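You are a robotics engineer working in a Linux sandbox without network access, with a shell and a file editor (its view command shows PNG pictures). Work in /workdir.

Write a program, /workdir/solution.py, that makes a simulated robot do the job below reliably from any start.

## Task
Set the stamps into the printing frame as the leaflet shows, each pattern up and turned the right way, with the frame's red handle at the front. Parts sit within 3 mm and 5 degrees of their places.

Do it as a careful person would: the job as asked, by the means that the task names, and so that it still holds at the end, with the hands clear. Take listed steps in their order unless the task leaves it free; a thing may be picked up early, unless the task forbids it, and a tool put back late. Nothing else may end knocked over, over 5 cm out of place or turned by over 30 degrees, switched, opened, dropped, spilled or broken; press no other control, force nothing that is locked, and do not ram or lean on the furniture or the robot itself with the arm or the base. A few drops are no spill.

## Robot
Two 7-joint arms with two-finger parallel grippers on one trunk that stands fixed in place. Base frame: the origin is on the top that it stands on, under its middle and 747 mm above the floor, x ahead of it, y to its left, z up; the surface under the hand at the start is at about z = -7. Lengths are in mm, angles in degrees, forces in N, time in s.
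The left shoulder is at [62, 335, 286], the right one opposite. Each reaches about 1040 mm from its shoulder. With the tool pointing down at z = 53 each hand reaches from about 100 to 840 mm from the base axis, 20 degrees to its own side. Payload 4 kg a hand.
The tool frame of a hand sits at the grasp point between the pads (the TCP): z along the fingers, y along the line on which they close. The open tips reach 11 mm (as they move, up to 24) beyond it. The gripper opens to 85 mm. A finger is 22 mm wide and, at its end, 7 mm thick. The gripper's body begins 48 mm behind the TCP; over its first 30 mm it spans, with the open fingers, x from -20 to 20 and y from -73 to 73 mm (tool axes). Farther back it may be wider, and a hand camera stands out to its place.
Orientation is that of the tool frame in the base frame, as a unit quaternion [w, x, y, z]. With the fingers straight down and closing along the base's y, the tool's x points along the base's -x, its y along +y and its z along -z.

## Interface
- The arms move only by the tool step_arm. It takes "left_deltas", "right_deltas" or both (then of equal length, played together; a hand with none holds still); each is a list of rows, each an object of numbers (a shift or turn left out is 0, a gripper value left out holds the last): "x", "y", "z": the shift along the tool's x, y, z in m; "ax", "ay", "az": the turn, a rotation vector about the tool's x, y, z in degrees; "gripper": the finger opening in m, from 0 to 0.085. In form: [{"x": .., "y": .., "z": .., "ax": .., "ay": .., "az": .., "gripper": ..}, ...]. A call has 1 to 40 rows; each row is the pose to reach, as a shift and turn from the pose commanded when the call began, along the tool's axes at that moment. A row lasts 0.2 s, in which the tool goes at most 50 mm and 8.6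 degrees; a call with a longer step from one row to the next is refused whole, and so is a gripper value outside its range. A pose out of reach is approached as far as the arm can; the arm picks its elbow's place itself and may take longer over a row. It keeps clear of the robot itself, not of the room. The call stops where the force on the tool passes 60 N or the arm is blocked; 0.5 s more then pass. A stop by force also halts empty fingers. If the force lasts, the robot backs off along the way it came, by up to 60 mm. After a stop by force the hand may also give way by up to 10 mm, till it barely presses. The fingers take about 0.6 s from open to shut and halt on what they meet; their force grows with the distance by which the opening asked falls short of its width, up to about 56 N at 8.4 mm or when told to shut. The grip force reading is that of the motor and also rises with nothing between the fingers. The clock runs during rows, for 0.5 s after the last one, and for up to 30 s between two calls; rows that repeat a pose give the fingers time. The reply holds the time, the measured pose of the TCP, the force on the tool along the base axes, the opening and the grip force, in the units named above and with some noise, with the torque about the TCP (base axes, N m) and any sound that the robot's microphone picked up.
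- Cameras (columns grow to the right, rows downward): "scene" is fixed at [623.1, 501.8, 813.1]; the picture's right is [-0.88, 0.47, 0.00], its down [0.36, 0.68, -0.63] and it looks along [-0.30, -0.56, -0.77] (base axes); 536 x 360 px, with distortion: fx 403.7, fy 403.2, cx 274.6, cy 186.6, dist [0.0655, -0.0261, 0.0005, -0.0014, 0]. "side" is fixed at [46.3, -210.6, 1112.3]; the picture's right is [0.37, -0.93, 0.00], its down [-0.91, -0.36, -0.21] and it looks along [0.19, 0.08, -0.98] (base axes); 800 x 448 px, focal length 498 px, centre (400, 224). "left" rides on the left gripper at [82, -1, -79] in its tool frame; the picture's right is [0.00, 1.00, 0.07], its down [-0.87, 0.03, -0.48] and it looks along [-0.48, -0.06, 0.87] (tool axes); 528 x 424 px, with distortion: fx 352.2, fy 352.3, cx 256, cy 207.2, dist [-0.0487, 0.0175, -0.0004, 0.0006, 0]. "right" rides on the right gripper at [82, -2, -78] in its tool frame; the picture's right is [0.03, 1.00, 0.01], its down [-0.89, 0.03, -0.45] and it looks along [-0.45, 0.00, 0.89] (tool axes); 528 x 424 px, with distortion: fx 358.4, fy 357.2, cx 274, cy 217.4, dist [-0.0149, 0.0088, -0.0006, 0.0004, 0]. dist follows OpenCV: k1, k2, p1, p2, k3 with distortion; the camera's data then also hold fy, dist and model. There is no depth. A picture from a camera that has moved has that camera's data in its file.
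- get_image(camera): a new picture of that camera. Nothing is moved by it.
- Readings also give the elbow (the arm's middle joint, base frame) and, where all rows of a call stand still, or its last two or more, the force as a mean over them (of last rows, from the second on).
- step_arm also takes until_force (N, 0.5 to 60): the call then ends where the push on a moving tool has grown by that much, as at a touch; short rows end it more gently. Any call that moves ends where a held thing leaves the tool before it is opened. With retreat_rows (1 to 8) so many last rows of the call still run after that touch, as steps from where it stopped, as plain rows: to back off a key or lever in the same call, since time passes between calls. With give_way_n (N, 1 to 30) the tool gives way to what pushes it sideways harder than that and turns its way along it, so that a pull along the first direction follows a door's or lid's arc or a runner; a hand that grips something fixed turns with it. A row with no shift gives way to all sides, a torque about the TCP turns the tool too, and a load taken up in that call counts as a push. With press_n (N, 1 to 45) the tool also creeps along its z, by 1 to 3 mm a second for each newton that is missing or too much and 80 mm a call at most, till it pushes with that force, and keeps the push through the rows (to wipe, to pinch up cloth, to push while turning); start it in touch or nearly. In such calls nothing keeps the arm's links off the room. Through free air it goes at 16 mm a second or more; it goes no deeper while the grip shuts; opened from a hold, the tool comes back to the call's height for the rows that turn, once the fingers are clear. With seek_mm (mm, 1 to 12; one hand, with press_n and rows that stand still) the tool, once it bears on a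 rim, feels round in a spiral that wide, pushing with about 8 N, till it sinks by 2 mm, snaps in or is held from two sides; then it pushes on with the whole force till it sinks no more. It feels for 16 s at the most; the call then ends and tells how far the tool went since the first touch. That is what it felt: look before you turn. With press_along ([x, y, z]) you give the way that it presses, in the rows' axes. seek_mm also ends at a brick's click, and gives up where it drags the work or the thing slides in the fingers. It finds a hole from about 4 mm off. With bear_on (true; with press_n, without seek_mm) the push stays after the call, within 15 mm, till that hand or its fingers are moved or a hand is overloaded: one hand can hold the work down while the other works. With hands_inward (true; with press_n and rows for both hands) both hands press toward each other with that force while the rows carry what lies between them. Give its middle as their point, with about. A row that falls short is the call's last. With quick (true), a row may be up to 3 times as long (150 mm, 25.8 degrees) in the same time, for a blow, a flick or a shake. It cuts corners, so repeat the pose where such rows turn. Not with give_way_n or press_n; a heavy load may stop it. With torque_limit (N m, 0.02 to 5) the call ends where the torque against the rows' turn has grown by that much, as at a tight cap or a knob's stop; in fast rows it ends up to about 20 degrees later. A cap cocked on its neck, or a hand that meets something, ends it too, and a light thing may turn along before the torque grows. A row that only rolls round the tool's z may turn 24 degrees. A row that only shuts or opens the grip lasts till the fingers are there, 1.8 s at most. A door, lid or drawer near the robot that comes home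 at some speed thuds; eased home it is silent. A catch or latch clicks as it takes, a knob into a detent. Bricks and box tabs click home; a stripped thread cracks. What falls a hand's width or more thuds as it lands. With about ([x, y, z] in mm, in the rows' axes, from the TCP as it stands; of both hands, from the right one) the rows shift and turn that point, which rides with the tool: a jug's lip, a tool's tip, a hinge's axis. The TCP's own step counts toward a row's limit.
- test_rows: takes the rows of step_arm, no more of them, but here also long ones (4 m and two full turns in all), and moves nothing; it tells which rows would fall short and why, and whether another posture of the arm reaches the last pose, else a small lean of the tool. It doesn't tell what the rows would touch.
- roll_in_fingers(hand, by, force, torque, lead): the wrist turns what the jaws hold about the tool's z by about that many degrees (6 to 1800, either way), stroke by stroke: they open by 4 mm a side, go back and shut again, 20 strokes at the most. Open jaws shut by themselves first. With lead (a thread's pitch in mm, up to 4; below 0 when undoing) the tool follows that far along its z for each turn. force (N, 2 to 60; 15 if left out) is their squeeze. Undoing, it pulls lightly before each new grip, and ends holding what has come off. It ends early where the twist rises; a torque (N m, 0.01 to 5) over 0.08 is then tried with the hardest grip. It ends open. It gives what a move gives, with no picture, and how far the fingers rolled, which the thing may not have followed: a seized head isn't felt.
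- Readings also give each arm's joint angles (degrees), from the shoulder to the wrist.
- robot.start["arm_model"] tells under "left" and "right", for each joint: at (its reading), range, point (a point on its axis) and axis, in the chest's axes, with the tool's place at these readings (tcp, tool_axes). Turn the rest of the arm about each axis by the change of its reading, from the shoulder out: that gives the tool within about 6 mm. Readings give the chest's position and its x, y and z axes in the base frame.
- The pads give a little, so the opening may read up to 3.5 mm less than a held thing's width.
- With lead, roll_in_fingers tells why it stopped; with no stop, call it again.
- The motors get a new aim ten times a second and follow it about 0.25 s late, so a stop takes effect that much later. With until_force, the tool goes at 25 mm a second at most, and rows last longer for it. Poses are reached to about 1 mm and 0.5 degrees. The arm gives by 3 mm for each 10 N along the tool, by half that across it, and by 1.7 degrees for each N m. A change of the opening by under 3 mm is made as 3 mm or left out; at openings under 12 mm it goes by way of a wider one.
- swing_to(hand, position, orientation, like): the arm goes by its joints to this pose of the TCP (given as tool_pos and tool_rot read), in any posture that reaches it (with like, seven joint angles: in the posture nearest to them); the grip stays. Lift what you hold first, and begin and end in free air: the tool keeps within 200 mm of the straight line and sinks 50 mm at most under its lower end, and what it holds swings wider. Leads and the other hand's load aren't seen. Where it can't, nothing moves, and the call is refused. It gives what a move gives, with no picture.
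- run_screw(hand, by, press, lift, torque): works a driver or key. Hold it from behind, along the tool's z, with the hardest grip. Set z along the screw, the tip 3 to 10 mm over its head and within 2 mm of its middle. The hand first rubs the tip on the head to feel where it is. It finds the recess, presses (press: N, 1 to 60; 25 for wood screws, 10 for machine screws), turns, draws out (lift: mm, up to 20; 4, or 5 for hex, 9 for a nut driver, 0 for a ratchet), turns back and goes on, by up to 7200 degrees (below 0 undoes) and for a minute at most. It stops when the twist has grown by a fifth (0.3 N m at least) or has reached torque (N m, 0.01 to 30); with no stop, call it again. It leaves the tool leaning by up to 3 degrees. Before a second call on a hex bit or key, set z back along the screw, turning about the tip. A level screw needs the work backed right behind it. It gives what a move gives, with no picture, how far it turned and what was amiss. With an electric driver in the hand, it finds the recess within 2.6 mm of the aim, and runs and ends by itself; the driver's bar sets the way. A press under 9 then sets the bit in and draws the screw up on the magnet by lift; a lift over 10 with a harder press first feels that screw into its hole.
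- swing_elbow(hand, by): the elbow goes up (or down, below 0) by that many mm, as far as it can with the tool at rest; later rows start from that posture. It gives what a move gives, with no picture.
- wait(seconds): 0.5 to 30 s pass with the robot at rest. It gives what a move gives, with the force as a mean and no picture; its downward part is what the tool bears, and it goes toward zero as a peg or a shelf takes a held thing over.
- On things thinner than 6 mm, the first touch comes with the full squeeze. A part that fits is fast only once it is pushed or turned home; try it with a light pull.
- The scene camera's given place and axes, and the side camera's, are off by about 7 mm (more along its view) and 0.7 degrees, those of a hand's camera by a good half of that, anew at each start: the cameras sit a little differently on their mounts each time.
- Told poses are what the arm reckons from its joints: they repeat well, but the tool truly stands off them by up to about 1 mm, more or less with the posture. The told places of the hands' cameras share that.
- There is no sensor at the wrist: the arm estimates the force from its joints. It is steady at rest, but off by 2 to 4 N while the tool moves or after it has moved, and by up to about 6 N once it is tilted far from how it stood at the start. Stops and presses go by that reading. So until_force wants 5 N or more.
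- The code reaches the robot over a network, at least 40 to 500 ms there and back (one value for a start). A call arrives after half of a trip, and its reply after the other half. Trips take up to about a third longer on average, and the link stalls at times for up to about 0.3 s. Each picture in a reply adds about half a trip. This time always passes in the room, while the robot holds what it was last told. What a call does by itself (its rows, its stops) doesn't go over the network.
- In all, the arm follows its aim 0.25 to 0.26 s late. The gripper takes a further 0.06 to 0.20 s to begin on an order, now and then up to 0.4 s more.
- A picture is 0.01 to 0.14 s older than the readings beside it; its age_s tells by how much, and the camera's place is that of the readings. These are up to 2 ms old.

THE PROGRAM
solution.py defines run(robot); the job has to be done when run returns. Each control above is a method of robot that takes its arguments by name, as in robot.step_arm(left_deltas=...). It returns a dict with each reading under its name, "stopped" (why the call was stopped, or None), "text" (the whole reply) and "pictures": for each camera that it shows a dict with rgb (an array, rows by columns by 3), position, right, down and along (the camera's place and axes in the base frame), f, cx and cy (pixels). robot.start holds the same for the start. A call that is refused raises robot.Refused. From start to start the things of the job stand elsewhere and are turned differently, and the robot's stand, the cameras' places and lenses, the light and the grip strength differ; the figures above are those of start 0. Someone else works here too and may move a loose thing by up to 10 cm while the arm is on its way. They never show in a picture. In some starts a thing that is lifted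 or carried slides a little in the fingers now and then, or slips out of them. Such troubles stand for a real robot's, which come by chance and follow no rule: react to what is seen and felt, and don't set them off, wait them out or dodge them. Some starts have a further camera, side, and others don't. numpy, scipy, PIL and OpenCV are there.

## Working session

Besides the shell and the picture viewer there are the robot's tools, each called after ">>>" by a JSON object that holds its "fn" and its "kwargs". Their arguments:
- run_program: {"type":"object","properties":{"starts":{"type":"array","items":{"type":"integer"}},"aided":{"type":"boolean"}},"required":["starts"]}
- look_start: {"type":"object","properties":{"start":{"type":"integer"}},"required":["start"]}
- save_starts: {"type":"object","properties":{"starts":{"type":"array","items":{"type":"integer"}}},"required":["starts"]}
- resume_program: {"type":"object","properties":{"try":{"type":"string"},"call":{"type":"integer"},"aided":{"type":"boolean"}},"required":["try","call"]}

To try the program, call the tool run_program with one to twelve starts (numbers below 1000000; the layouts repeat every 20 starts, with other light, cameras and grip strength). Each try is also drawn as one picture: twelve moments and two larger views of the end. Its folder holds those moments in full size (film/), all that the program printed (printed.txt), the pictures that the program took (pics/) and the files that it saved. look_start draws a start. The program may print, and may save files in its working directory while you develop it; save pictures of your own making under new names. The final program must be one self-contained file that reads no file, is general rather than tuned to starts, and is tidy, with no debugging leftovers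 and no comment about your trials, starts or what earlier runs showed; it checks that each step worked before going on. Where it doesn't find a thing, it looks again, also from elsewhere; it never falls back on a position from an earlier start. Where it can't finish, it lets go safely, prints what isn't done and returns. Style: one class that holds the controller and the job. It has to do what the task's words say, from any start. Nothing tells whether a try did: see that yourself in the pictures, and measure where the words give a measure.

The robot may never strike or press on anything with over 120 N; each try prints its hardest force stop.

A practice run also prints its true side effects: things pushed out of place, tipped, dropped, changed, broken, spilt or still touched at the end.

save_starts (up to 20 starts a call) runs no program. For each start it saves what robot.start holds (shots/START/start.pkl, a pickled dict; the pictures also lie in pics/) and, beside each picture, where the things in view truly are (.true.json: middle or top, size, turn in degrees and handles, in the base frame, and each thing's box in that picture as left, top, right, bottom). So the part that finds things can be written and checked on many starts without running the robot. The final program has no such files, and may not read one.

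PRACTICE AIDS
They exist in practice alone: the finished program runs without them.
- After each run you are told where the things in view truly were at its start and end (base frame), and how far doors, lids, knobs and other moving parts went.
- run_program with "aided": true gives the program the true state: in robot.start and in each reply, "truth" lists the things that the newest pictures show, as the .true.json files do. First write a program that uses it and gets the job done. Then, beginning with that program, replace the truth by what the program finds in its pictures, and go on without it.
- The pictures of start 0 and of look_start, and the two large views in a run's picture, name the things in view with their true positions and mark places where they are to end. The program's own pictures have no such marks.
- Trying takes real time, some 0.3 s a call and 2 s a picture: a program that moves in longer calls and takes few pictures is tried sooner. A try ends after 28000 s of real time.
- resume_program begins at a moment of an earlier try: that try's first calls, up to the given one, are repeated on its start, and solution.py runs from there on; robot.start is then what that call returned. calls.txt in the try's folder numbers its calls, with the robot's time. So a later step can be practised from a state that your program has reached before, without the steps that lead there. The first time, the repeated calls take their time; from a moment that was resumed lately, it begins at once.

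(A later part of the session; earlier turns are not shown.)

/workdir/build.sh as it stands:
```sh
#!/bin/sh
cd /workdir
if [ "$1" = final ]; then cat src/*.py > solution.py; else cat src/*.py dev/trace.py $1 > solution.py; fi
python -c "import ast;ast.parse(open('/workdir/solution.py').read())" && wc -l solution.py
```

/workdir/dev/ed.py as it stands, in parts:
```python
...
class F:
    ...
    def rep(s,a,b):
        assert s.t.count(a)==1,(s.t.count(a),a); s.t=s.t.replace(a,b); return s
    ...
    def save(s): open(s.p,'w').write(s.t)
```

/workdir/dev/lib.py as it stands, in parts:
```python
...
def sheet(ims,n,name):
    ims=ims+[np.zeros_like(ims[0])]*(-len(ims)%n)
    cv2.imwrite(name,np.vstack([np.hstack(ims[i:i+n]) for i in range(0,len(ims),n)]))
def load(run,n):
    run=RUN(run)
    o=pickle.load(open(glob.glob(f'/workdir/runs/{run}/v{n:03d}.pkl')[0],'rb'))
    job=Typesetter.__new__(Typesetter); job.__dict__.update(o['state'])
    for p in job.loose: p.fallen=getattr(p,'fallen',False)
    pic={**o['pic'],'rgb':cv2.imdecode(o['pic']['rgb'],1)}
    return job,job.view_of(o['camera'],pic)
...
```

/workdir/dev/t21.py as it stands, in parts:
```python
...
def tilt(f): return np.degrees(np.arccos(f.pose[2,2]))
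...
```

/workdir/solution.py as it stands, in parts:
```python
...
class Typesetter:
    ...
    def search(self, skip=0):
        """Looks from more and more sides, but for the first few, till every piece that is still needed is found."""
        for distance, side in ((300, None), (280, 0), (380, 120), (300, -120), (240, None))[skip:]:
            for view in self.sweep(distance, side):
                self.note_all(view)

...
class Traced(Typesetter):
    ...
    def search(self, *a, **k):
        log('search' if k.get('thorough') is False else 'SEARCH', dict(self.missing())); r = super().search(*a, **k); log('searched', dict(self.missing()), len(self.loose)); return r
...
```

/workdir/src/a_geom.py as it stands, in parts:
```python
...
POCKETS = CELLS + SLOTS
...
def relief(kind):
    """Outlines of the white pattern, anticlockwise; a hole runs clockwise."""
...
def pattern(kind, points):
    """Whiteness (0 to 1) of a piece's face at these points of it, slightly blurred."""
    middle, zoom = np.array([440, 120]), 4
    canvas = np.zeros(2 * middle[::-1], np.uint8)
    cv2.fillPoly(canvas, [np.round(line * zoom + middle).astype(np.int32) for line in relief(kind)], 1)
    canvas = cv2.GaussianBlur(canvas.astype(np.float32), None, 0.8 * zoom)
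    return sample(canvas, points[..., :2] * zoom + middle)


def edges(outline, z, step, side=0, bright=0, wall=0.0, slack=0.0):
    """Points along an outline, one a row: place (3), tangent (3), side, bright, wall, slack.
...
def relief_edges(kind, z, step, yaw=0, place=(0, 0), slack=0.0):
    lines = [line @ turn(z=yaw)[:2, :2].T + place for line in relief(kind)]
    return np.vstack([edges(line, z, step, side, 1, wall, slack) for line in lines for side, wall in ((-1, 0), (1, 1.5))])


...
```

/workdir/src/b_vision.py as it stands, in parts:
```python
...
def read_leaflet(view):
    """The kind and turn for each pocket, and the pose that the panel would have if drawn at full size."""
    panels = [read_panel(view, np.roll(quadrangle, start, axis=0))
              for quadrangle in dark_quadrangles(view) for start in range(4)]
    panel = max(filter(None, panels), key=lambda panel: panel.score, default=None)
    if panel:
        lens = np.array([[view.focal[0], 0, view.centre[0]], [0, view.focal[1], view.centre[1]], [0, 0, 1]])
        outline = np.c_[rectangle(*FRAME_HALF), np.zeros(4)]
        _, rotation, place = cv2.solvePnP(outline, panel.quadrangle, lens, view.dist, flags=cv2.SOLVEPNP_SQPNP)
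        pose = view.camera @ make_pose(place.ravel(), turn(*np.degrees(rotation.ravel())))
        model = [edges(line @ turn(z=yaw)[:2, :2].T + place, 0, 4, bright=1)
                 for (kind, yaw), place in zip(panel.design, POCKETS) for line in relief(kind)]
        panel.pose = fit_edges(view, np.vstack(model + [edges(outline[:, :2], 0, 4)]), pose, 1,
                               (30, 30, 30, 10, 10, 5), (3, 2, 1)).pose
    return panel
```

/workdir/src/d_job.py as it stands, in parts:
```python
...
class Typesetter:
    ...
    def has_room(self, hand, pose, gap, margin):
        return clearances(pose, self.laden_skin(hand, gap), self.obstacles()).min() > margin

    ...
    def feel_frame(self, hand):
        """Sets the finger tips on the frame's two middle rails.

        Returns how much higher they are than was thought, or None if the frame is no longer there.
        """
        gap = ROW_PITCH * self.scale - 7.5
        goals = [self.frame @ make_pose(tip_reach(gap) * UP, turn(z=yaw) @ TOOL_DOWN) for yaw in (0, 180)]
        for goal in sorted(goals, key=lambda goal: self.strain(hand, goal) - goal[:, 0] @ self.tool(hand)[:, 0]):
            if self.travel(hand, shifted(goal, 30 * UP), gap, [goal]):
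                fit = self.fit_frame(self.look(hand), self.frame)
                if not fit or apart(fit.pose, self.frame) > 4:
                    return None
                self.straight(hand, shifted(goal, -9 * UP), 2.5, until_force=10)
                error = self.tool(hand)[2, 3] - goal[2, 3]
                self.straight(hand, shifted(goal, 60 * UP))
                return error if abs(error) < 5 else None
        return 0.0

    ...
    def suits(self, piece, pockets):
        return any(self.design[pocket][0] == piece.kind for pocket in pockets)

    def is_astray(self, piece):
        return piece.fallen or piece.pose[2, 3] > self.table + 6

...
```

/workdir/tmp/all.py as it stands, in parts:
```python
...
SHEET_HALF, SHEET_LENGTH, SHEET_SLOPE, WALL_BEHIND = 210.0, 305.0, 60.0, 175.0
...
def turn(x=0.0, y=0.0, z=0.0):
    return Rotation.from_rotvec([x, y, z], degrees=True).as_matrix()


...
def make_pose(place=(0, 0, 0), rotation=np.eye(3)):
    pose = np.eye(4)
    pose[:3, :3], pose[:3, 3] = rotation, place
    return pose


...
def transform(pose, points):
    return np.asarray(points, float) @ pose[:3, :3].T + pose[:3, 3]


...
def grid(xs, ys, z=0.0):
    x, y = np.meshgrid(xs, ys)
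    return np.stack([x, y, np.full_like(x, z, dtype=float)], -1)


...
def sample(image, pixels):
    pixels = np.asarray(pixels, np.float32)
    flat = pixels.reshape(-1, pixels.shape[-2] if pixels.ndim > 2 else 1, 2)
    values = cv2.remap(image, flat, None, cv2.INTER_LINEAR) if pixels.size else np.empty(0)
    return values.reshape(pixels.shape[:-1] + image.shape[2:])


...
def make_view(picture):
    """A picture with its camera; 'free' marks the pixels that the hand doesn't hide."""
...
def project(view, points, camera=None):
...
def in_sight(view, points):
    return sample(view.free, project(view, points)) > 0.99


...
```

View /workdir/tmp/mont.png

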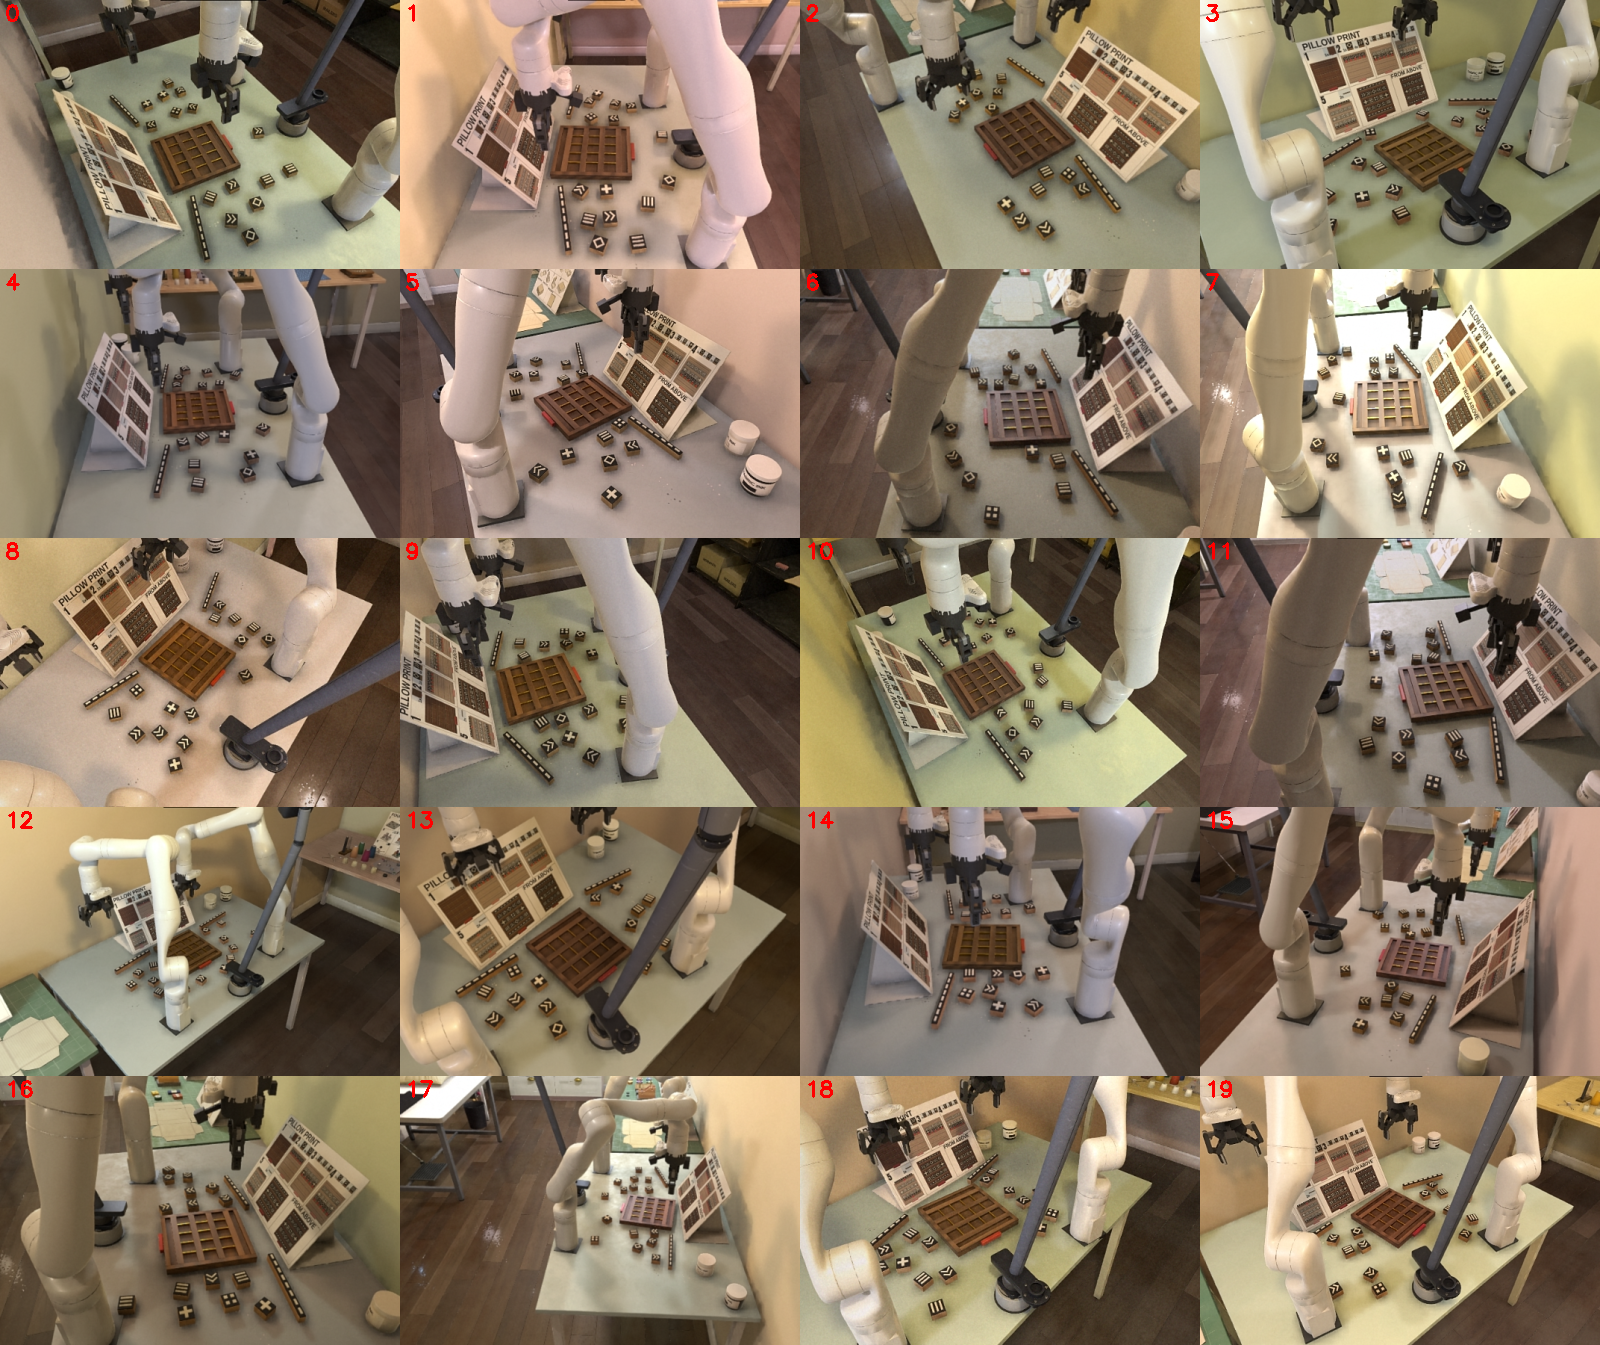

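```bash
cd /workdir && ./build.sh final && awk 'length>120{print FILENAME": "FNR": "length": "$0}' src/*.py; python - <<'EOF'
import ast, collections, re
src=open('/workdir/solution.py').read(); t=ast.parse(src)
loads=collections.Counter(); 
for n in ast.walk(t):
    if isinstance(n,ast.Name) and isinstance(n.ctx,ast.Load): loads[n.id]+=1
    if isinstance(n,ast.Attribute) and isinstance(n.ctx,ast.Load): loads['.'+n.attr]+=1
for n in t.body:
    names=[]
    if isinstance(n,ast.FunctionDef): names=[n.name]
    if isinstance(n,ast.Assign): names=[x.id for x in ast.walk(n.targets[0]) if isinstance(x,ast.Name)]
    if isinstance(n,(ast.Import,ast.ImportFrom)): names=[a.asname or a.name for a in n.names]
    for x in names:
        if not loads[x]: print('unused',x)
    if isinstance(n,ast.ClassDef):
        for m in n.body:
            if isinstance(m,ast.FunctionDef) and not loads['.'+m.name]: print('unused method',m.name)
for f in ast.walk(t):
    if isinstance(f,ast.FunctionDef):
        l={x.id for x in ast.walk(f) if isinstance(x,ast.Name) and isinstance(x.ctx,ast.Load)}
        s={x.id for x in ast.walk(f) if isinstance(x,ast.Name) and isinstance(x.ctx,ast.Store)}|{a.arg for a in f.args.args}
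        u=s-l-{'_'}
        if u: print(f.name,'unused locals',u)
        if f.end_lineno-f.lineno>28: print('long',f.name,f.end_lineno-f.lineno)
for n in ast.walk(t):
    if isinstance(n,ast.Attribute) and isinstance(n.ctx,ast.Store) and not loads['.'+n.attr]: print('attr never read',n.attr)
    if isinstance(n,ast.Call) and getattr(n.func,'id','') in('Record','amended'):
        for k in n.keywords:
            if k.arg and not loads['.'+k.arg]: print('field never read',k.arg)
print([l for l in src.split('\n') if re.search(r'trial|debug|truth|open\(|pickle|earlier|TODO',l)])
EOF
sed -n 100,116p src/b_vision.py; grep -n "#" solution.py | grep -v -- "-----"
```

```text
1743 solution.py
src/a_geom.py: 51: 121: # The way of a piece's leading corner into a pocket: shift toward the two walls, height over the rim, share of each tilt.
src/a_geom.py: 170: 122:     return np.vstack([edges(line, z, step, side, 1, wall, slack) for line in lines for side, wall in ((-1, 0), (1, 1.5))])
src/d_job.py: 243: 123:         roomy = (option for option in sorted(options, key=lambda option: option[0]) if self.has_room(*option[1:], gap, 20))
src/d_job.py: 274: 121:         """Brings the frame's pose up to date with a view. Only afield, with all of it in view, may it have moved far."""
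src/d_job.py: 398: 123:         for (x, y), distance in itertools.product(((130, 190), (210, 200), (50, 200), (130, 250), (280, 230)), (290, 230)):
src/d_job.py: 626: 121:                 self.loose = [piece for piece in self.loose if not (self.suits(piece, pockets) or self.is_astray(piece))]
unused method __init__
unused run
long strip_guesses 29
long calibrate 32
long insert 29
[]
    offsets = np.arange(-half - 1, half + 2) / 2
    across = pixels[:, None] + offsets[:, None] * outward[:, None]
    colour = sum(sample(view.rgb, across + step * along[:, None]) for step in (-1.2, 0, 1.2)) / 3
    change = colour[:, :-2] - colour[:, 2:]
    bright = model[:, 7:8]
    contrast = np.where(bright == 0, np.sqrt((change ** 2).mean(2)), np.maximum(bright * change.mean(2), 0))
    contrast *= sample(view.free, across[:, 1:-1]) > 0.5
    strength = contrast ** 2 / (contrast ** 2 + (1.5 + 0.06 * colour[:, 1:-1].mean(2)) ** 2)
    doubt = np.hypot(model[:, 8] * slide[:, 2], model[:, 9] * np.linalg.norm(slide, axis=1))
    return Record(model=model, contrast=contrast, strength=strength, half=half, doubt=doubt,
                  shown=keep.sum() / wanted.sum(),
                  slope=np.hstack([slide, np.radians(np.cross(model[:, :3] * scale, slide))]))


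def nudged(pose, step):
    return pose @ make_pose(step[:3], turn(*step[3:6]))

25:# A piece (stamp or strip) has its origin in the middle of its underside.
32:# The frame has its origin in the middle of its top face and its handle toward -y.
44:# The leaflet has its origin under the middle of its lower edge and leans back toward +y, where the wall is.
48:# Heights: of the finger tips over a held piece's underside, and of that over the table while it is carried.
51:# The way of a piece's leading corner into a pocket: shift toward the two walls, height over the rim, share of each tilt.
385:        slope = np.hstack([seen.slope, seen.model[:, 7:8]])  # the last unknown: how far white bleeds into black
```

```bash
cd /workdir/dev && cat lib.py | head -40; ls ../runs/022_start28/pics | head -8; ls ../runs/022_start28/film | head -20
```

```text
import pickle,json,glob,time,sys
src=''.join(open(f).read() for f in sorted(glob.glob('/workdir/src/*.py')))
exec(compile(src,'/workdir/tmp/all.py','exec')); open('/workdir/tmp/all.py','w').write(src)
np.set_printoptions(precision=2,suppress=True,linewidth=170)
def quatR(q): return Rotation.from_quat([q[1],q[2],q[3],q[0]]).as_matrix()
def startview(s,h):
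    d=pickle.load(open(f'/workdir/shots/{s}/start.pkl','rb'))
    v=make_view(d['pictures'][h]); tool=make_pose(d[h+'_tool_pos'],quatR(d[h+'_tool_rot']))
    return v,inverse(tool)@v.told
def loadview(f,s,gap=85):
    o=pickle.load(open(f,'rb')); h=list(o['pictures'])[0]
    v=make_view(o['pictures'][h]); v.hand=h; v.mount=startview(s,h)[1]; v.tool=v.told@inverse(v.mount)
    if 'last' in o: gap=o['last'][h+'_finger_gap']
    return hiding(v,[transform(v.tool,corners(*b)) for b in hand_boxes(gap)[:6]],8)
def draw(v,items,z=2):
    im=cv2.resize((v.rgb*(0.55+0.45*v.free[...,None]))[:,:,::-1].clip(0,255).astype(np.uint8),None,fx=z,fy=z,interpolation=cv2.INTER_CUBIC)
    for fit,scale,label in items:
        if len(fit.points):
            for p in project(v,transform(fit.pose,fit.points*scale)): cv2.circle(im,tuple(np.round((p+.5)*z-.5).astype(int)),1 if z>1.5 else 0,(0,255,0),-1)
        cv2.putText(im,label,tuple((project(v,fit.pose[:3,3])*z).astype(int)),0,.4,(0,255,255),1)
    return im
def sheet(ims,n,name):
    ims=ims+[np.zeros_like(ims[0])]*(-len(ims)%n)
    cv2.imwrite(name,np.vstack([np.hstack(ims[i:i+n]) for i in range(0,len(ims),n)]))
def load(run,n):
    run=RUN(run)
    o=pickle.load(open(glob.glob(f'/workdir/runs/{run}/v{n:03d}.pkl')[0],'rb'))
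    job=Typesetter.__new__(Typesetter); job.__dict__.update(o['state'])
    for p in job.loose: p.fallen=getattr(p,'fallen',False)
    pic={**o['pic'],'rgb':cv2.imdecode(o['pic']['rgb'],1)}
    return job,job.view_of(o['camera'],pic)
def count(run): return len(glob.glob(f'/workdir/runs/{RUN(run)}/v*.pkl'))
def dd(m): return np.r_[m[:3,3],turn_of(m)]
def RUN(r):
    r=str(r).split('.'); return '%03d_start%s'%(int(r[0]),r[1] if len(r)>1 else '*')
000_left.json
000_left.png
000_right.json
000_right.png
000_scene.json
000_scene.png
000_side.json
000_side.png
00_0s.png
01_24s.png
02_63s.png
03_97s.png
04_125s.png
05_157s.png
06_196s.png
07_245s.png
08_306s.png
09_403s.png
10_500s.png
11_606s.png
```

```bash
cd /workdir/dev && cat > t_leaf.py <<'EOF'
from lib import *
ims=[]
for s in (23,25,26,27,28,29,30,31,32,34):
    job,_=load(f'22.{s}',20)
    P=job.leaflet@make_pose(rotation=turn(x=SHEET_SLOPE))
    pts=transform(P,grid(np.arange(-210,210,0.9),np.arange(305,0,-0.9)))
    out=np.zeros(pts.shape,np.float32); best=np.zeros(pts.shape[:2])
    views=[load(f'22.{s}',n)[1] for n in range(1,18)]
    for c in ('scene','side'):
        try:
            j=json.load(open(f'../runs/022_start{s}/pics/000_{c}.json')); j['rgb']=cv2.imread(f'../runs/022_start{s}/pics/000_{c}.png')[:,:,::-1]
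            if c=='scene': j['rgb']=cv2.resize(cv2.imread(sorted(glob.glob(f'../runs/022_start{s}/film/*'))[-1])[:,:,::-1],j['rgb'].shape[1::-1])
            if c=='scene': views.append(make_view(j))
        except Exception as e: print(s,c,repr(e)[:50])
    for v in views:
        if hasattr(v,'hand'): v.camera=v.told@job.mounts[v.hand]
        d=v.camera[:3,3]-pts; r=np.linalg.norm(d,axis=2)
        q=(d@P[:3,2])/r**3*in_sight(v,pts)*v.focal[0]**2
        m=q>best; out[m]=sample(v.rgb,project(v,pts))[m]; best=np.maximum(best,q)
    im=out[:,:,::-1].clip(0,255).astype(np.uint8).copy(); cv2.putText(im,str(s),(420,20),0,.6,(0,0,255),2); ims.append(im)
sheet(ims,4,'../tmp/leaf.png')
EOF
OMP_NUM_THREADS=1 python t_leaf.py
```

```text
(no output)
```

View /workdir/tmp/leaf.png

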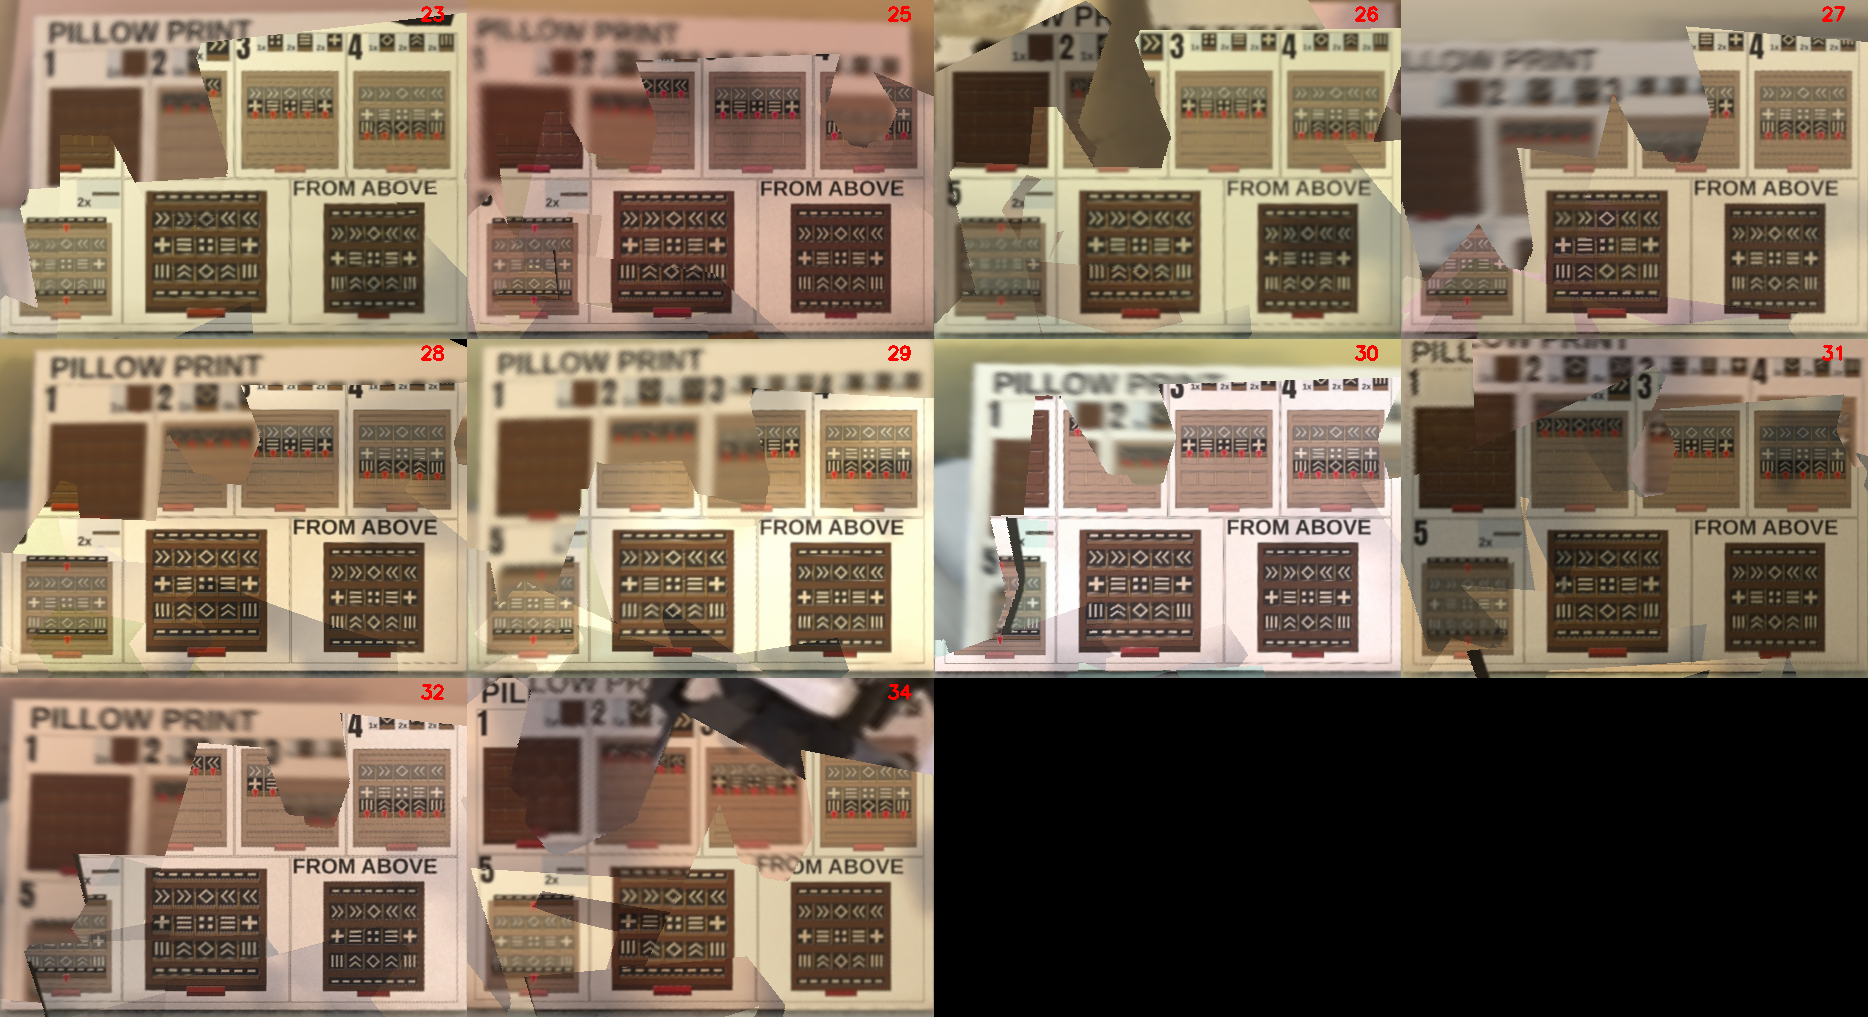

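```bash
cd /workdir && for f in runs/01[1236]_start*/log.txt runs/022_start*/log.txt; do echo -n "$(dirname $f | cut -d/ -f2) "; grep -m1 '^leaflet' $f | cut -c1-75; done | column -c 200; cat start0/pics/000_scene.json | head -c 600; echo; python -c "
import json;d=json.load(open('shots/0/pics/000_scene.true.json'));print(json.dumps(d)[:900])"
```

```text
{"position": [623.1, 501.8, 813.1], "right": [-0.8835, 0.4684, 0.0], "down": [0.3626, 0.684, -0.633], "along": [-0.2965, -0.5593, -0.7741], "f": 403.7, "cx": 274.6, "cy": 186.6, "fy": 403.2, "dist": [0.0655, -0.0261, 0.0005, -0.0014, 0], "model": "radial", "age_s": 0.026}
{"time_s": 0.0, "things": [{"name": "printing frame", "centre": [367.0, -41.0, 4.0], "size": [212.0, 243.0, 23.0], "yaw": -93.0, "tilt": 0, "foot_top_z": [-7.0, 16.0], "box": [201, 161, 322, 260]}, {"name": "chevron stamp", "centre": [325.0, 121.0, 5.0], "size": [34.0, 34.0, 24.0], "yaw": -180.0, "tilt": 0, "foot_top_z": [-7.0, 17.0], "box": [301, 238, 322, 260]}, {"name": "chevron stamp", "centre": [385.0, 214.0, 5.0], "size": [34.0, 34.0, 24.0], "yaw": 147.0, "tilt": 0, "foot_top_z": [-7.0, 17.0], "box": [301, 285, 318, 306]}, {"name": "diamond stamp", "centre": [293.0, 205.0, 5.0], "size": [34.0, 34.0, 24.0], "yaw": 80.0, "tilt": 0, "foot_top_z": [-7.0, 17.0], "box": [333, 262, 355, 284]}, {"name": "chevron stamp", "centre": [132.0, -21.0, 5.0], "size": [34.0, 34.0, 24.0], "yaw": 159.0, "tilt": 0, "foot_top_z": [-7.0, 17.0], "box": [338, 170, 355, 186]}, {"name": "chevron stamp", "cenbash: column: command not found
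```

```bash
cd /workdir/dev && cat > e_tidy.py <<'EOF'
from ed import F
F('src/a_geom.py').rep('''# The way of a piece's leading corner into a pocket: shift toward the two walls, height over the rim, share of each tilt.''',
'''# The leading corner's way into a pocket: shift toward the two walls, height over the rim, share of each tilt.''').rep(
'''    return np.vstack([edges(line, z, step, side, 1, wall, slack) for line in lines for side, wall in ((-1, 0), (1, 1.5))])''',
'''    return np.vstack([edges(outline, z, step, side, 1, wall, slack)
                      for outline in outlines for side, wall in ((-1, 0), (1, 1.5))])''').rep(
'''    lines = [line @ turn(z=yaw)[:2, :2].T + place for line in relief(kind)]''',
'''    outlines = [outline @ turn(z=yaw)[:2, :2].T + place for outline in relief(kind)]''').rep(
'''[np.round(line * zoom + middle).astype(np.int32) for line in relief(kind)]''',
'''[np.round(outline * zoom + middle).astype(np.int32) for outline in relief(kind)]''').save()
F('src/b_vision.py').rep('''        model = [edges(line @ turn(z=yaw)[:2, :2].T + place, 0, 4, bright=1)
                 for (kind, yaw), place in zip(panel.design, POCKETS) for line in relief(kind)]''',
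'''        model = [edges(shape @ turn(z=yaw)[:2, :2].T + place, 0, 4, bright=1)
                 for (kind, yaw), place in zip(panel.design, POCKETS) for shape in relief(kind)]''').save()
F('src/d_job.py').rep('''        roomy = (option for option in sorted(options, key=lambda option: option[0]) if self.has_room(*option[1:], gap, 20))
        for _, hand, pose in itertools.islice(roomy, 20):''','''        options.sort(key=lambda option: option[0])
        roomy = ((hand, pose) for _, hand, pose in options if self.has_room(hand, pose, gap, 20))
        for hand, pose in itertools.islice(roomy, 20):''').rep(
'''"""Brings the frame's pose up to date with a view. Only afield, with all of it in view, may it have moved far."""''',
'''"""Updates the frame's pose from a view. Only afield, with all of it in view, may it have moved far."""''').rep(
'''        for (x, y), distance in itertools.product(((130, 190), (210, 200), (50, 200), (130, 250), (280, 230)), (290, 230)):''',
'''        spots = ((130, 190), (210, 200), (50, 200), (130, 250), (280, 230))
        for (x, y), distance in itertools.product(spots, (290, 230)):''').rep(
'''                self.loose = [piece for piece in self.loose if not (self.suits(piece, pockets) or self.is_astray(piece))]''',
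'''                self.loose = [piece for piece in self.loose
                              if not self.suits(piece, pockets) and not self.is_astray(piece)]''').rep(
'''        Returns how much higher they are than was thought, or None if the frame is no longer there.''',
'''        Returns how much higher they are than was thought (0 if out of reach), or None if the frame has moved.''').save()
EOF
python e_tidy.py; cd ..; ./build.sh final; awk 'length>120' solution.py
```

```text
1747 solution.py
```

```bash
cd /workdir && for f in runs/01[1236]_start*/log.txt runs/022_start*/log.txt; do echo "$(dirname $f | cut -d/ -f2) $(grep -m1 '^leaflet' $f | sed 's/.*in frame//' | cut -d')' -f1)"; done | paste - - - 
```

```text
011_start13 	011_start3 	012_start18  (52.4 200.2 -25.4 | 11.1 t0
012_start2  (105.3 153.7 -25.2 | -0.1 t0	012_start3  (31.5 217.5 -22.1 | -0.8 t0	012_start7  (-17.8 167.5 -24.9 | 6.5 t0
013_start1  (-22.3 153.3 -25.6 | 1.5 t0	013_start10  (45.3 154.4 -23.8 | -0.0 t0	013_start11  (6.5 151.2 -24.1 | -4.0 t0
013_start4  (-56.1 164.0 -24.4 | -2.1 t0	013_start5  (78.3 143.2 -24.3 | -10.2 t0	013_start6  (20.0 184.5 -25.3 | -2.4 t0
013_start8  (1.5 145.3 -23.6 | 3.6 t0	013_start9  (3.9 165.2 -25.7 | -0.9 t0	016_start0  (-14.0 150.6 -22.9 | 6.1 t0
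016_start12  (-7.1 167.0 -25.7 | 1.4 t0	016_start13  (-59.3 169.5 -24.8 | 6.1 t0	016_start14  (-31.1 181.1 -25.4 | 12.5 t0
016_start15  (72.5 164.6 -22.8 | -7.2 t0	016_start16  (-54.7 190.4 -24.6 | 1.8 t0	016_start17  (-32.7 146.3 -24.0 | 9.3 t0
016_start19  (-71.2 168.4 -24.1 | -5.7 t0	016_start21  (-22.8 153.0 -25.6 | 1.5 t0	016_start8  (1.6 144.5 -23.6 | 3.8 t0
022_start23  (31.8 216.5 -22.1 | -0.9 t0	022_start25  (78.3 141.6 -24.2 | -10.3 t0	022_start26  (18.6 184.5 -25.3 | -2.3 t0
022_start27  (-18.5 167.0 -24.9 | 6.5 t0	022_start28  (1.5 144.9 -23.6 | 3.9 t0	022_start29  (4.2 165.2 -25.7 | -0.9 t0
022_start30  (45.8 153.4 -23.8 | -0.0 t0	022_start31  (7.4 150.6 -24.1 | -4.0 t0	022_start32  (-6.5 166.1 -25.7 | 1.3 t0
022_start34  (-30.1 179.1 -25.3 | 12.6 t0		
```

>>> {"fn": "look_start", "kwargs": {"start": 14}}

```text
t: 0.0
left_tool_pos: [379.4, 260.8, 328.0]
left_tool_rot: [0.001, 0.0, 1.0, 0.0]
left_contact_force: [0.0, 0.0, 0.0]
left_wrist_torque: [0.0, 0.0, 0.0]
left_finger_gap: 85.3
left_grip_force: 0.1
left_joint angles: [125.0, -36.5, 72.1, 101.5, 34.5, 91.1, 123.7]
left_elbow: [209.1, 524.9, 628.0]
right_tool_pos: [446.0, -113.4, 265.9]
right_tool_rot: [0.0, 0.001, 1.0, 0.0]
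right_contact_force: [0.0, 0.0, 0.0]
right_wrist_torque: [0.0, 0.0, 0.0]
right_finger_gap: 85.3
right_grip_force: 0.0
right_joint angles: [6.0, 24.1, -34.1, 88.2, 14.0, 71.9, 137.8]
right_elbow: [228.0, -319.2, 670.8]
chest position: [0.1, 0.0, 285.8]
chest axes: [[1.0, -0.0004, 0.0], [0.0004, 1.0, 0.0], [0.0, 0.0, 1.0]]
pictures: runs/024_start14/pics/000_scene.png, runs/024_start14/pics/000_right.png, runs/024_start14/pics/000_left.png, runs/024_start14/pics/000_side.png
```

View /workdir/runs/024_start14/pics/000_side.png

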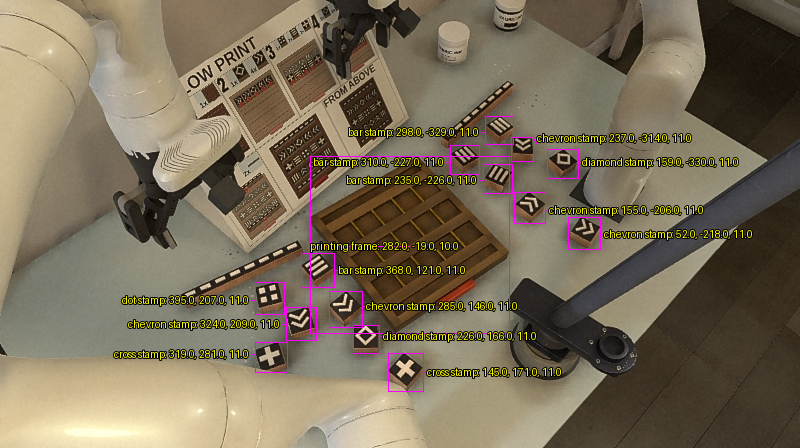

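```bash
cd /workdir && ./build.sh final && cp solution.py tmp/final_v1.py && ls runs/022_start28 | grep -v pkl; grep -c "Traced" solution.py
```

```text
1747 solution.py
calls.txt
film
film.png
log.txt
pics
printed.txt
solution.py
0
```

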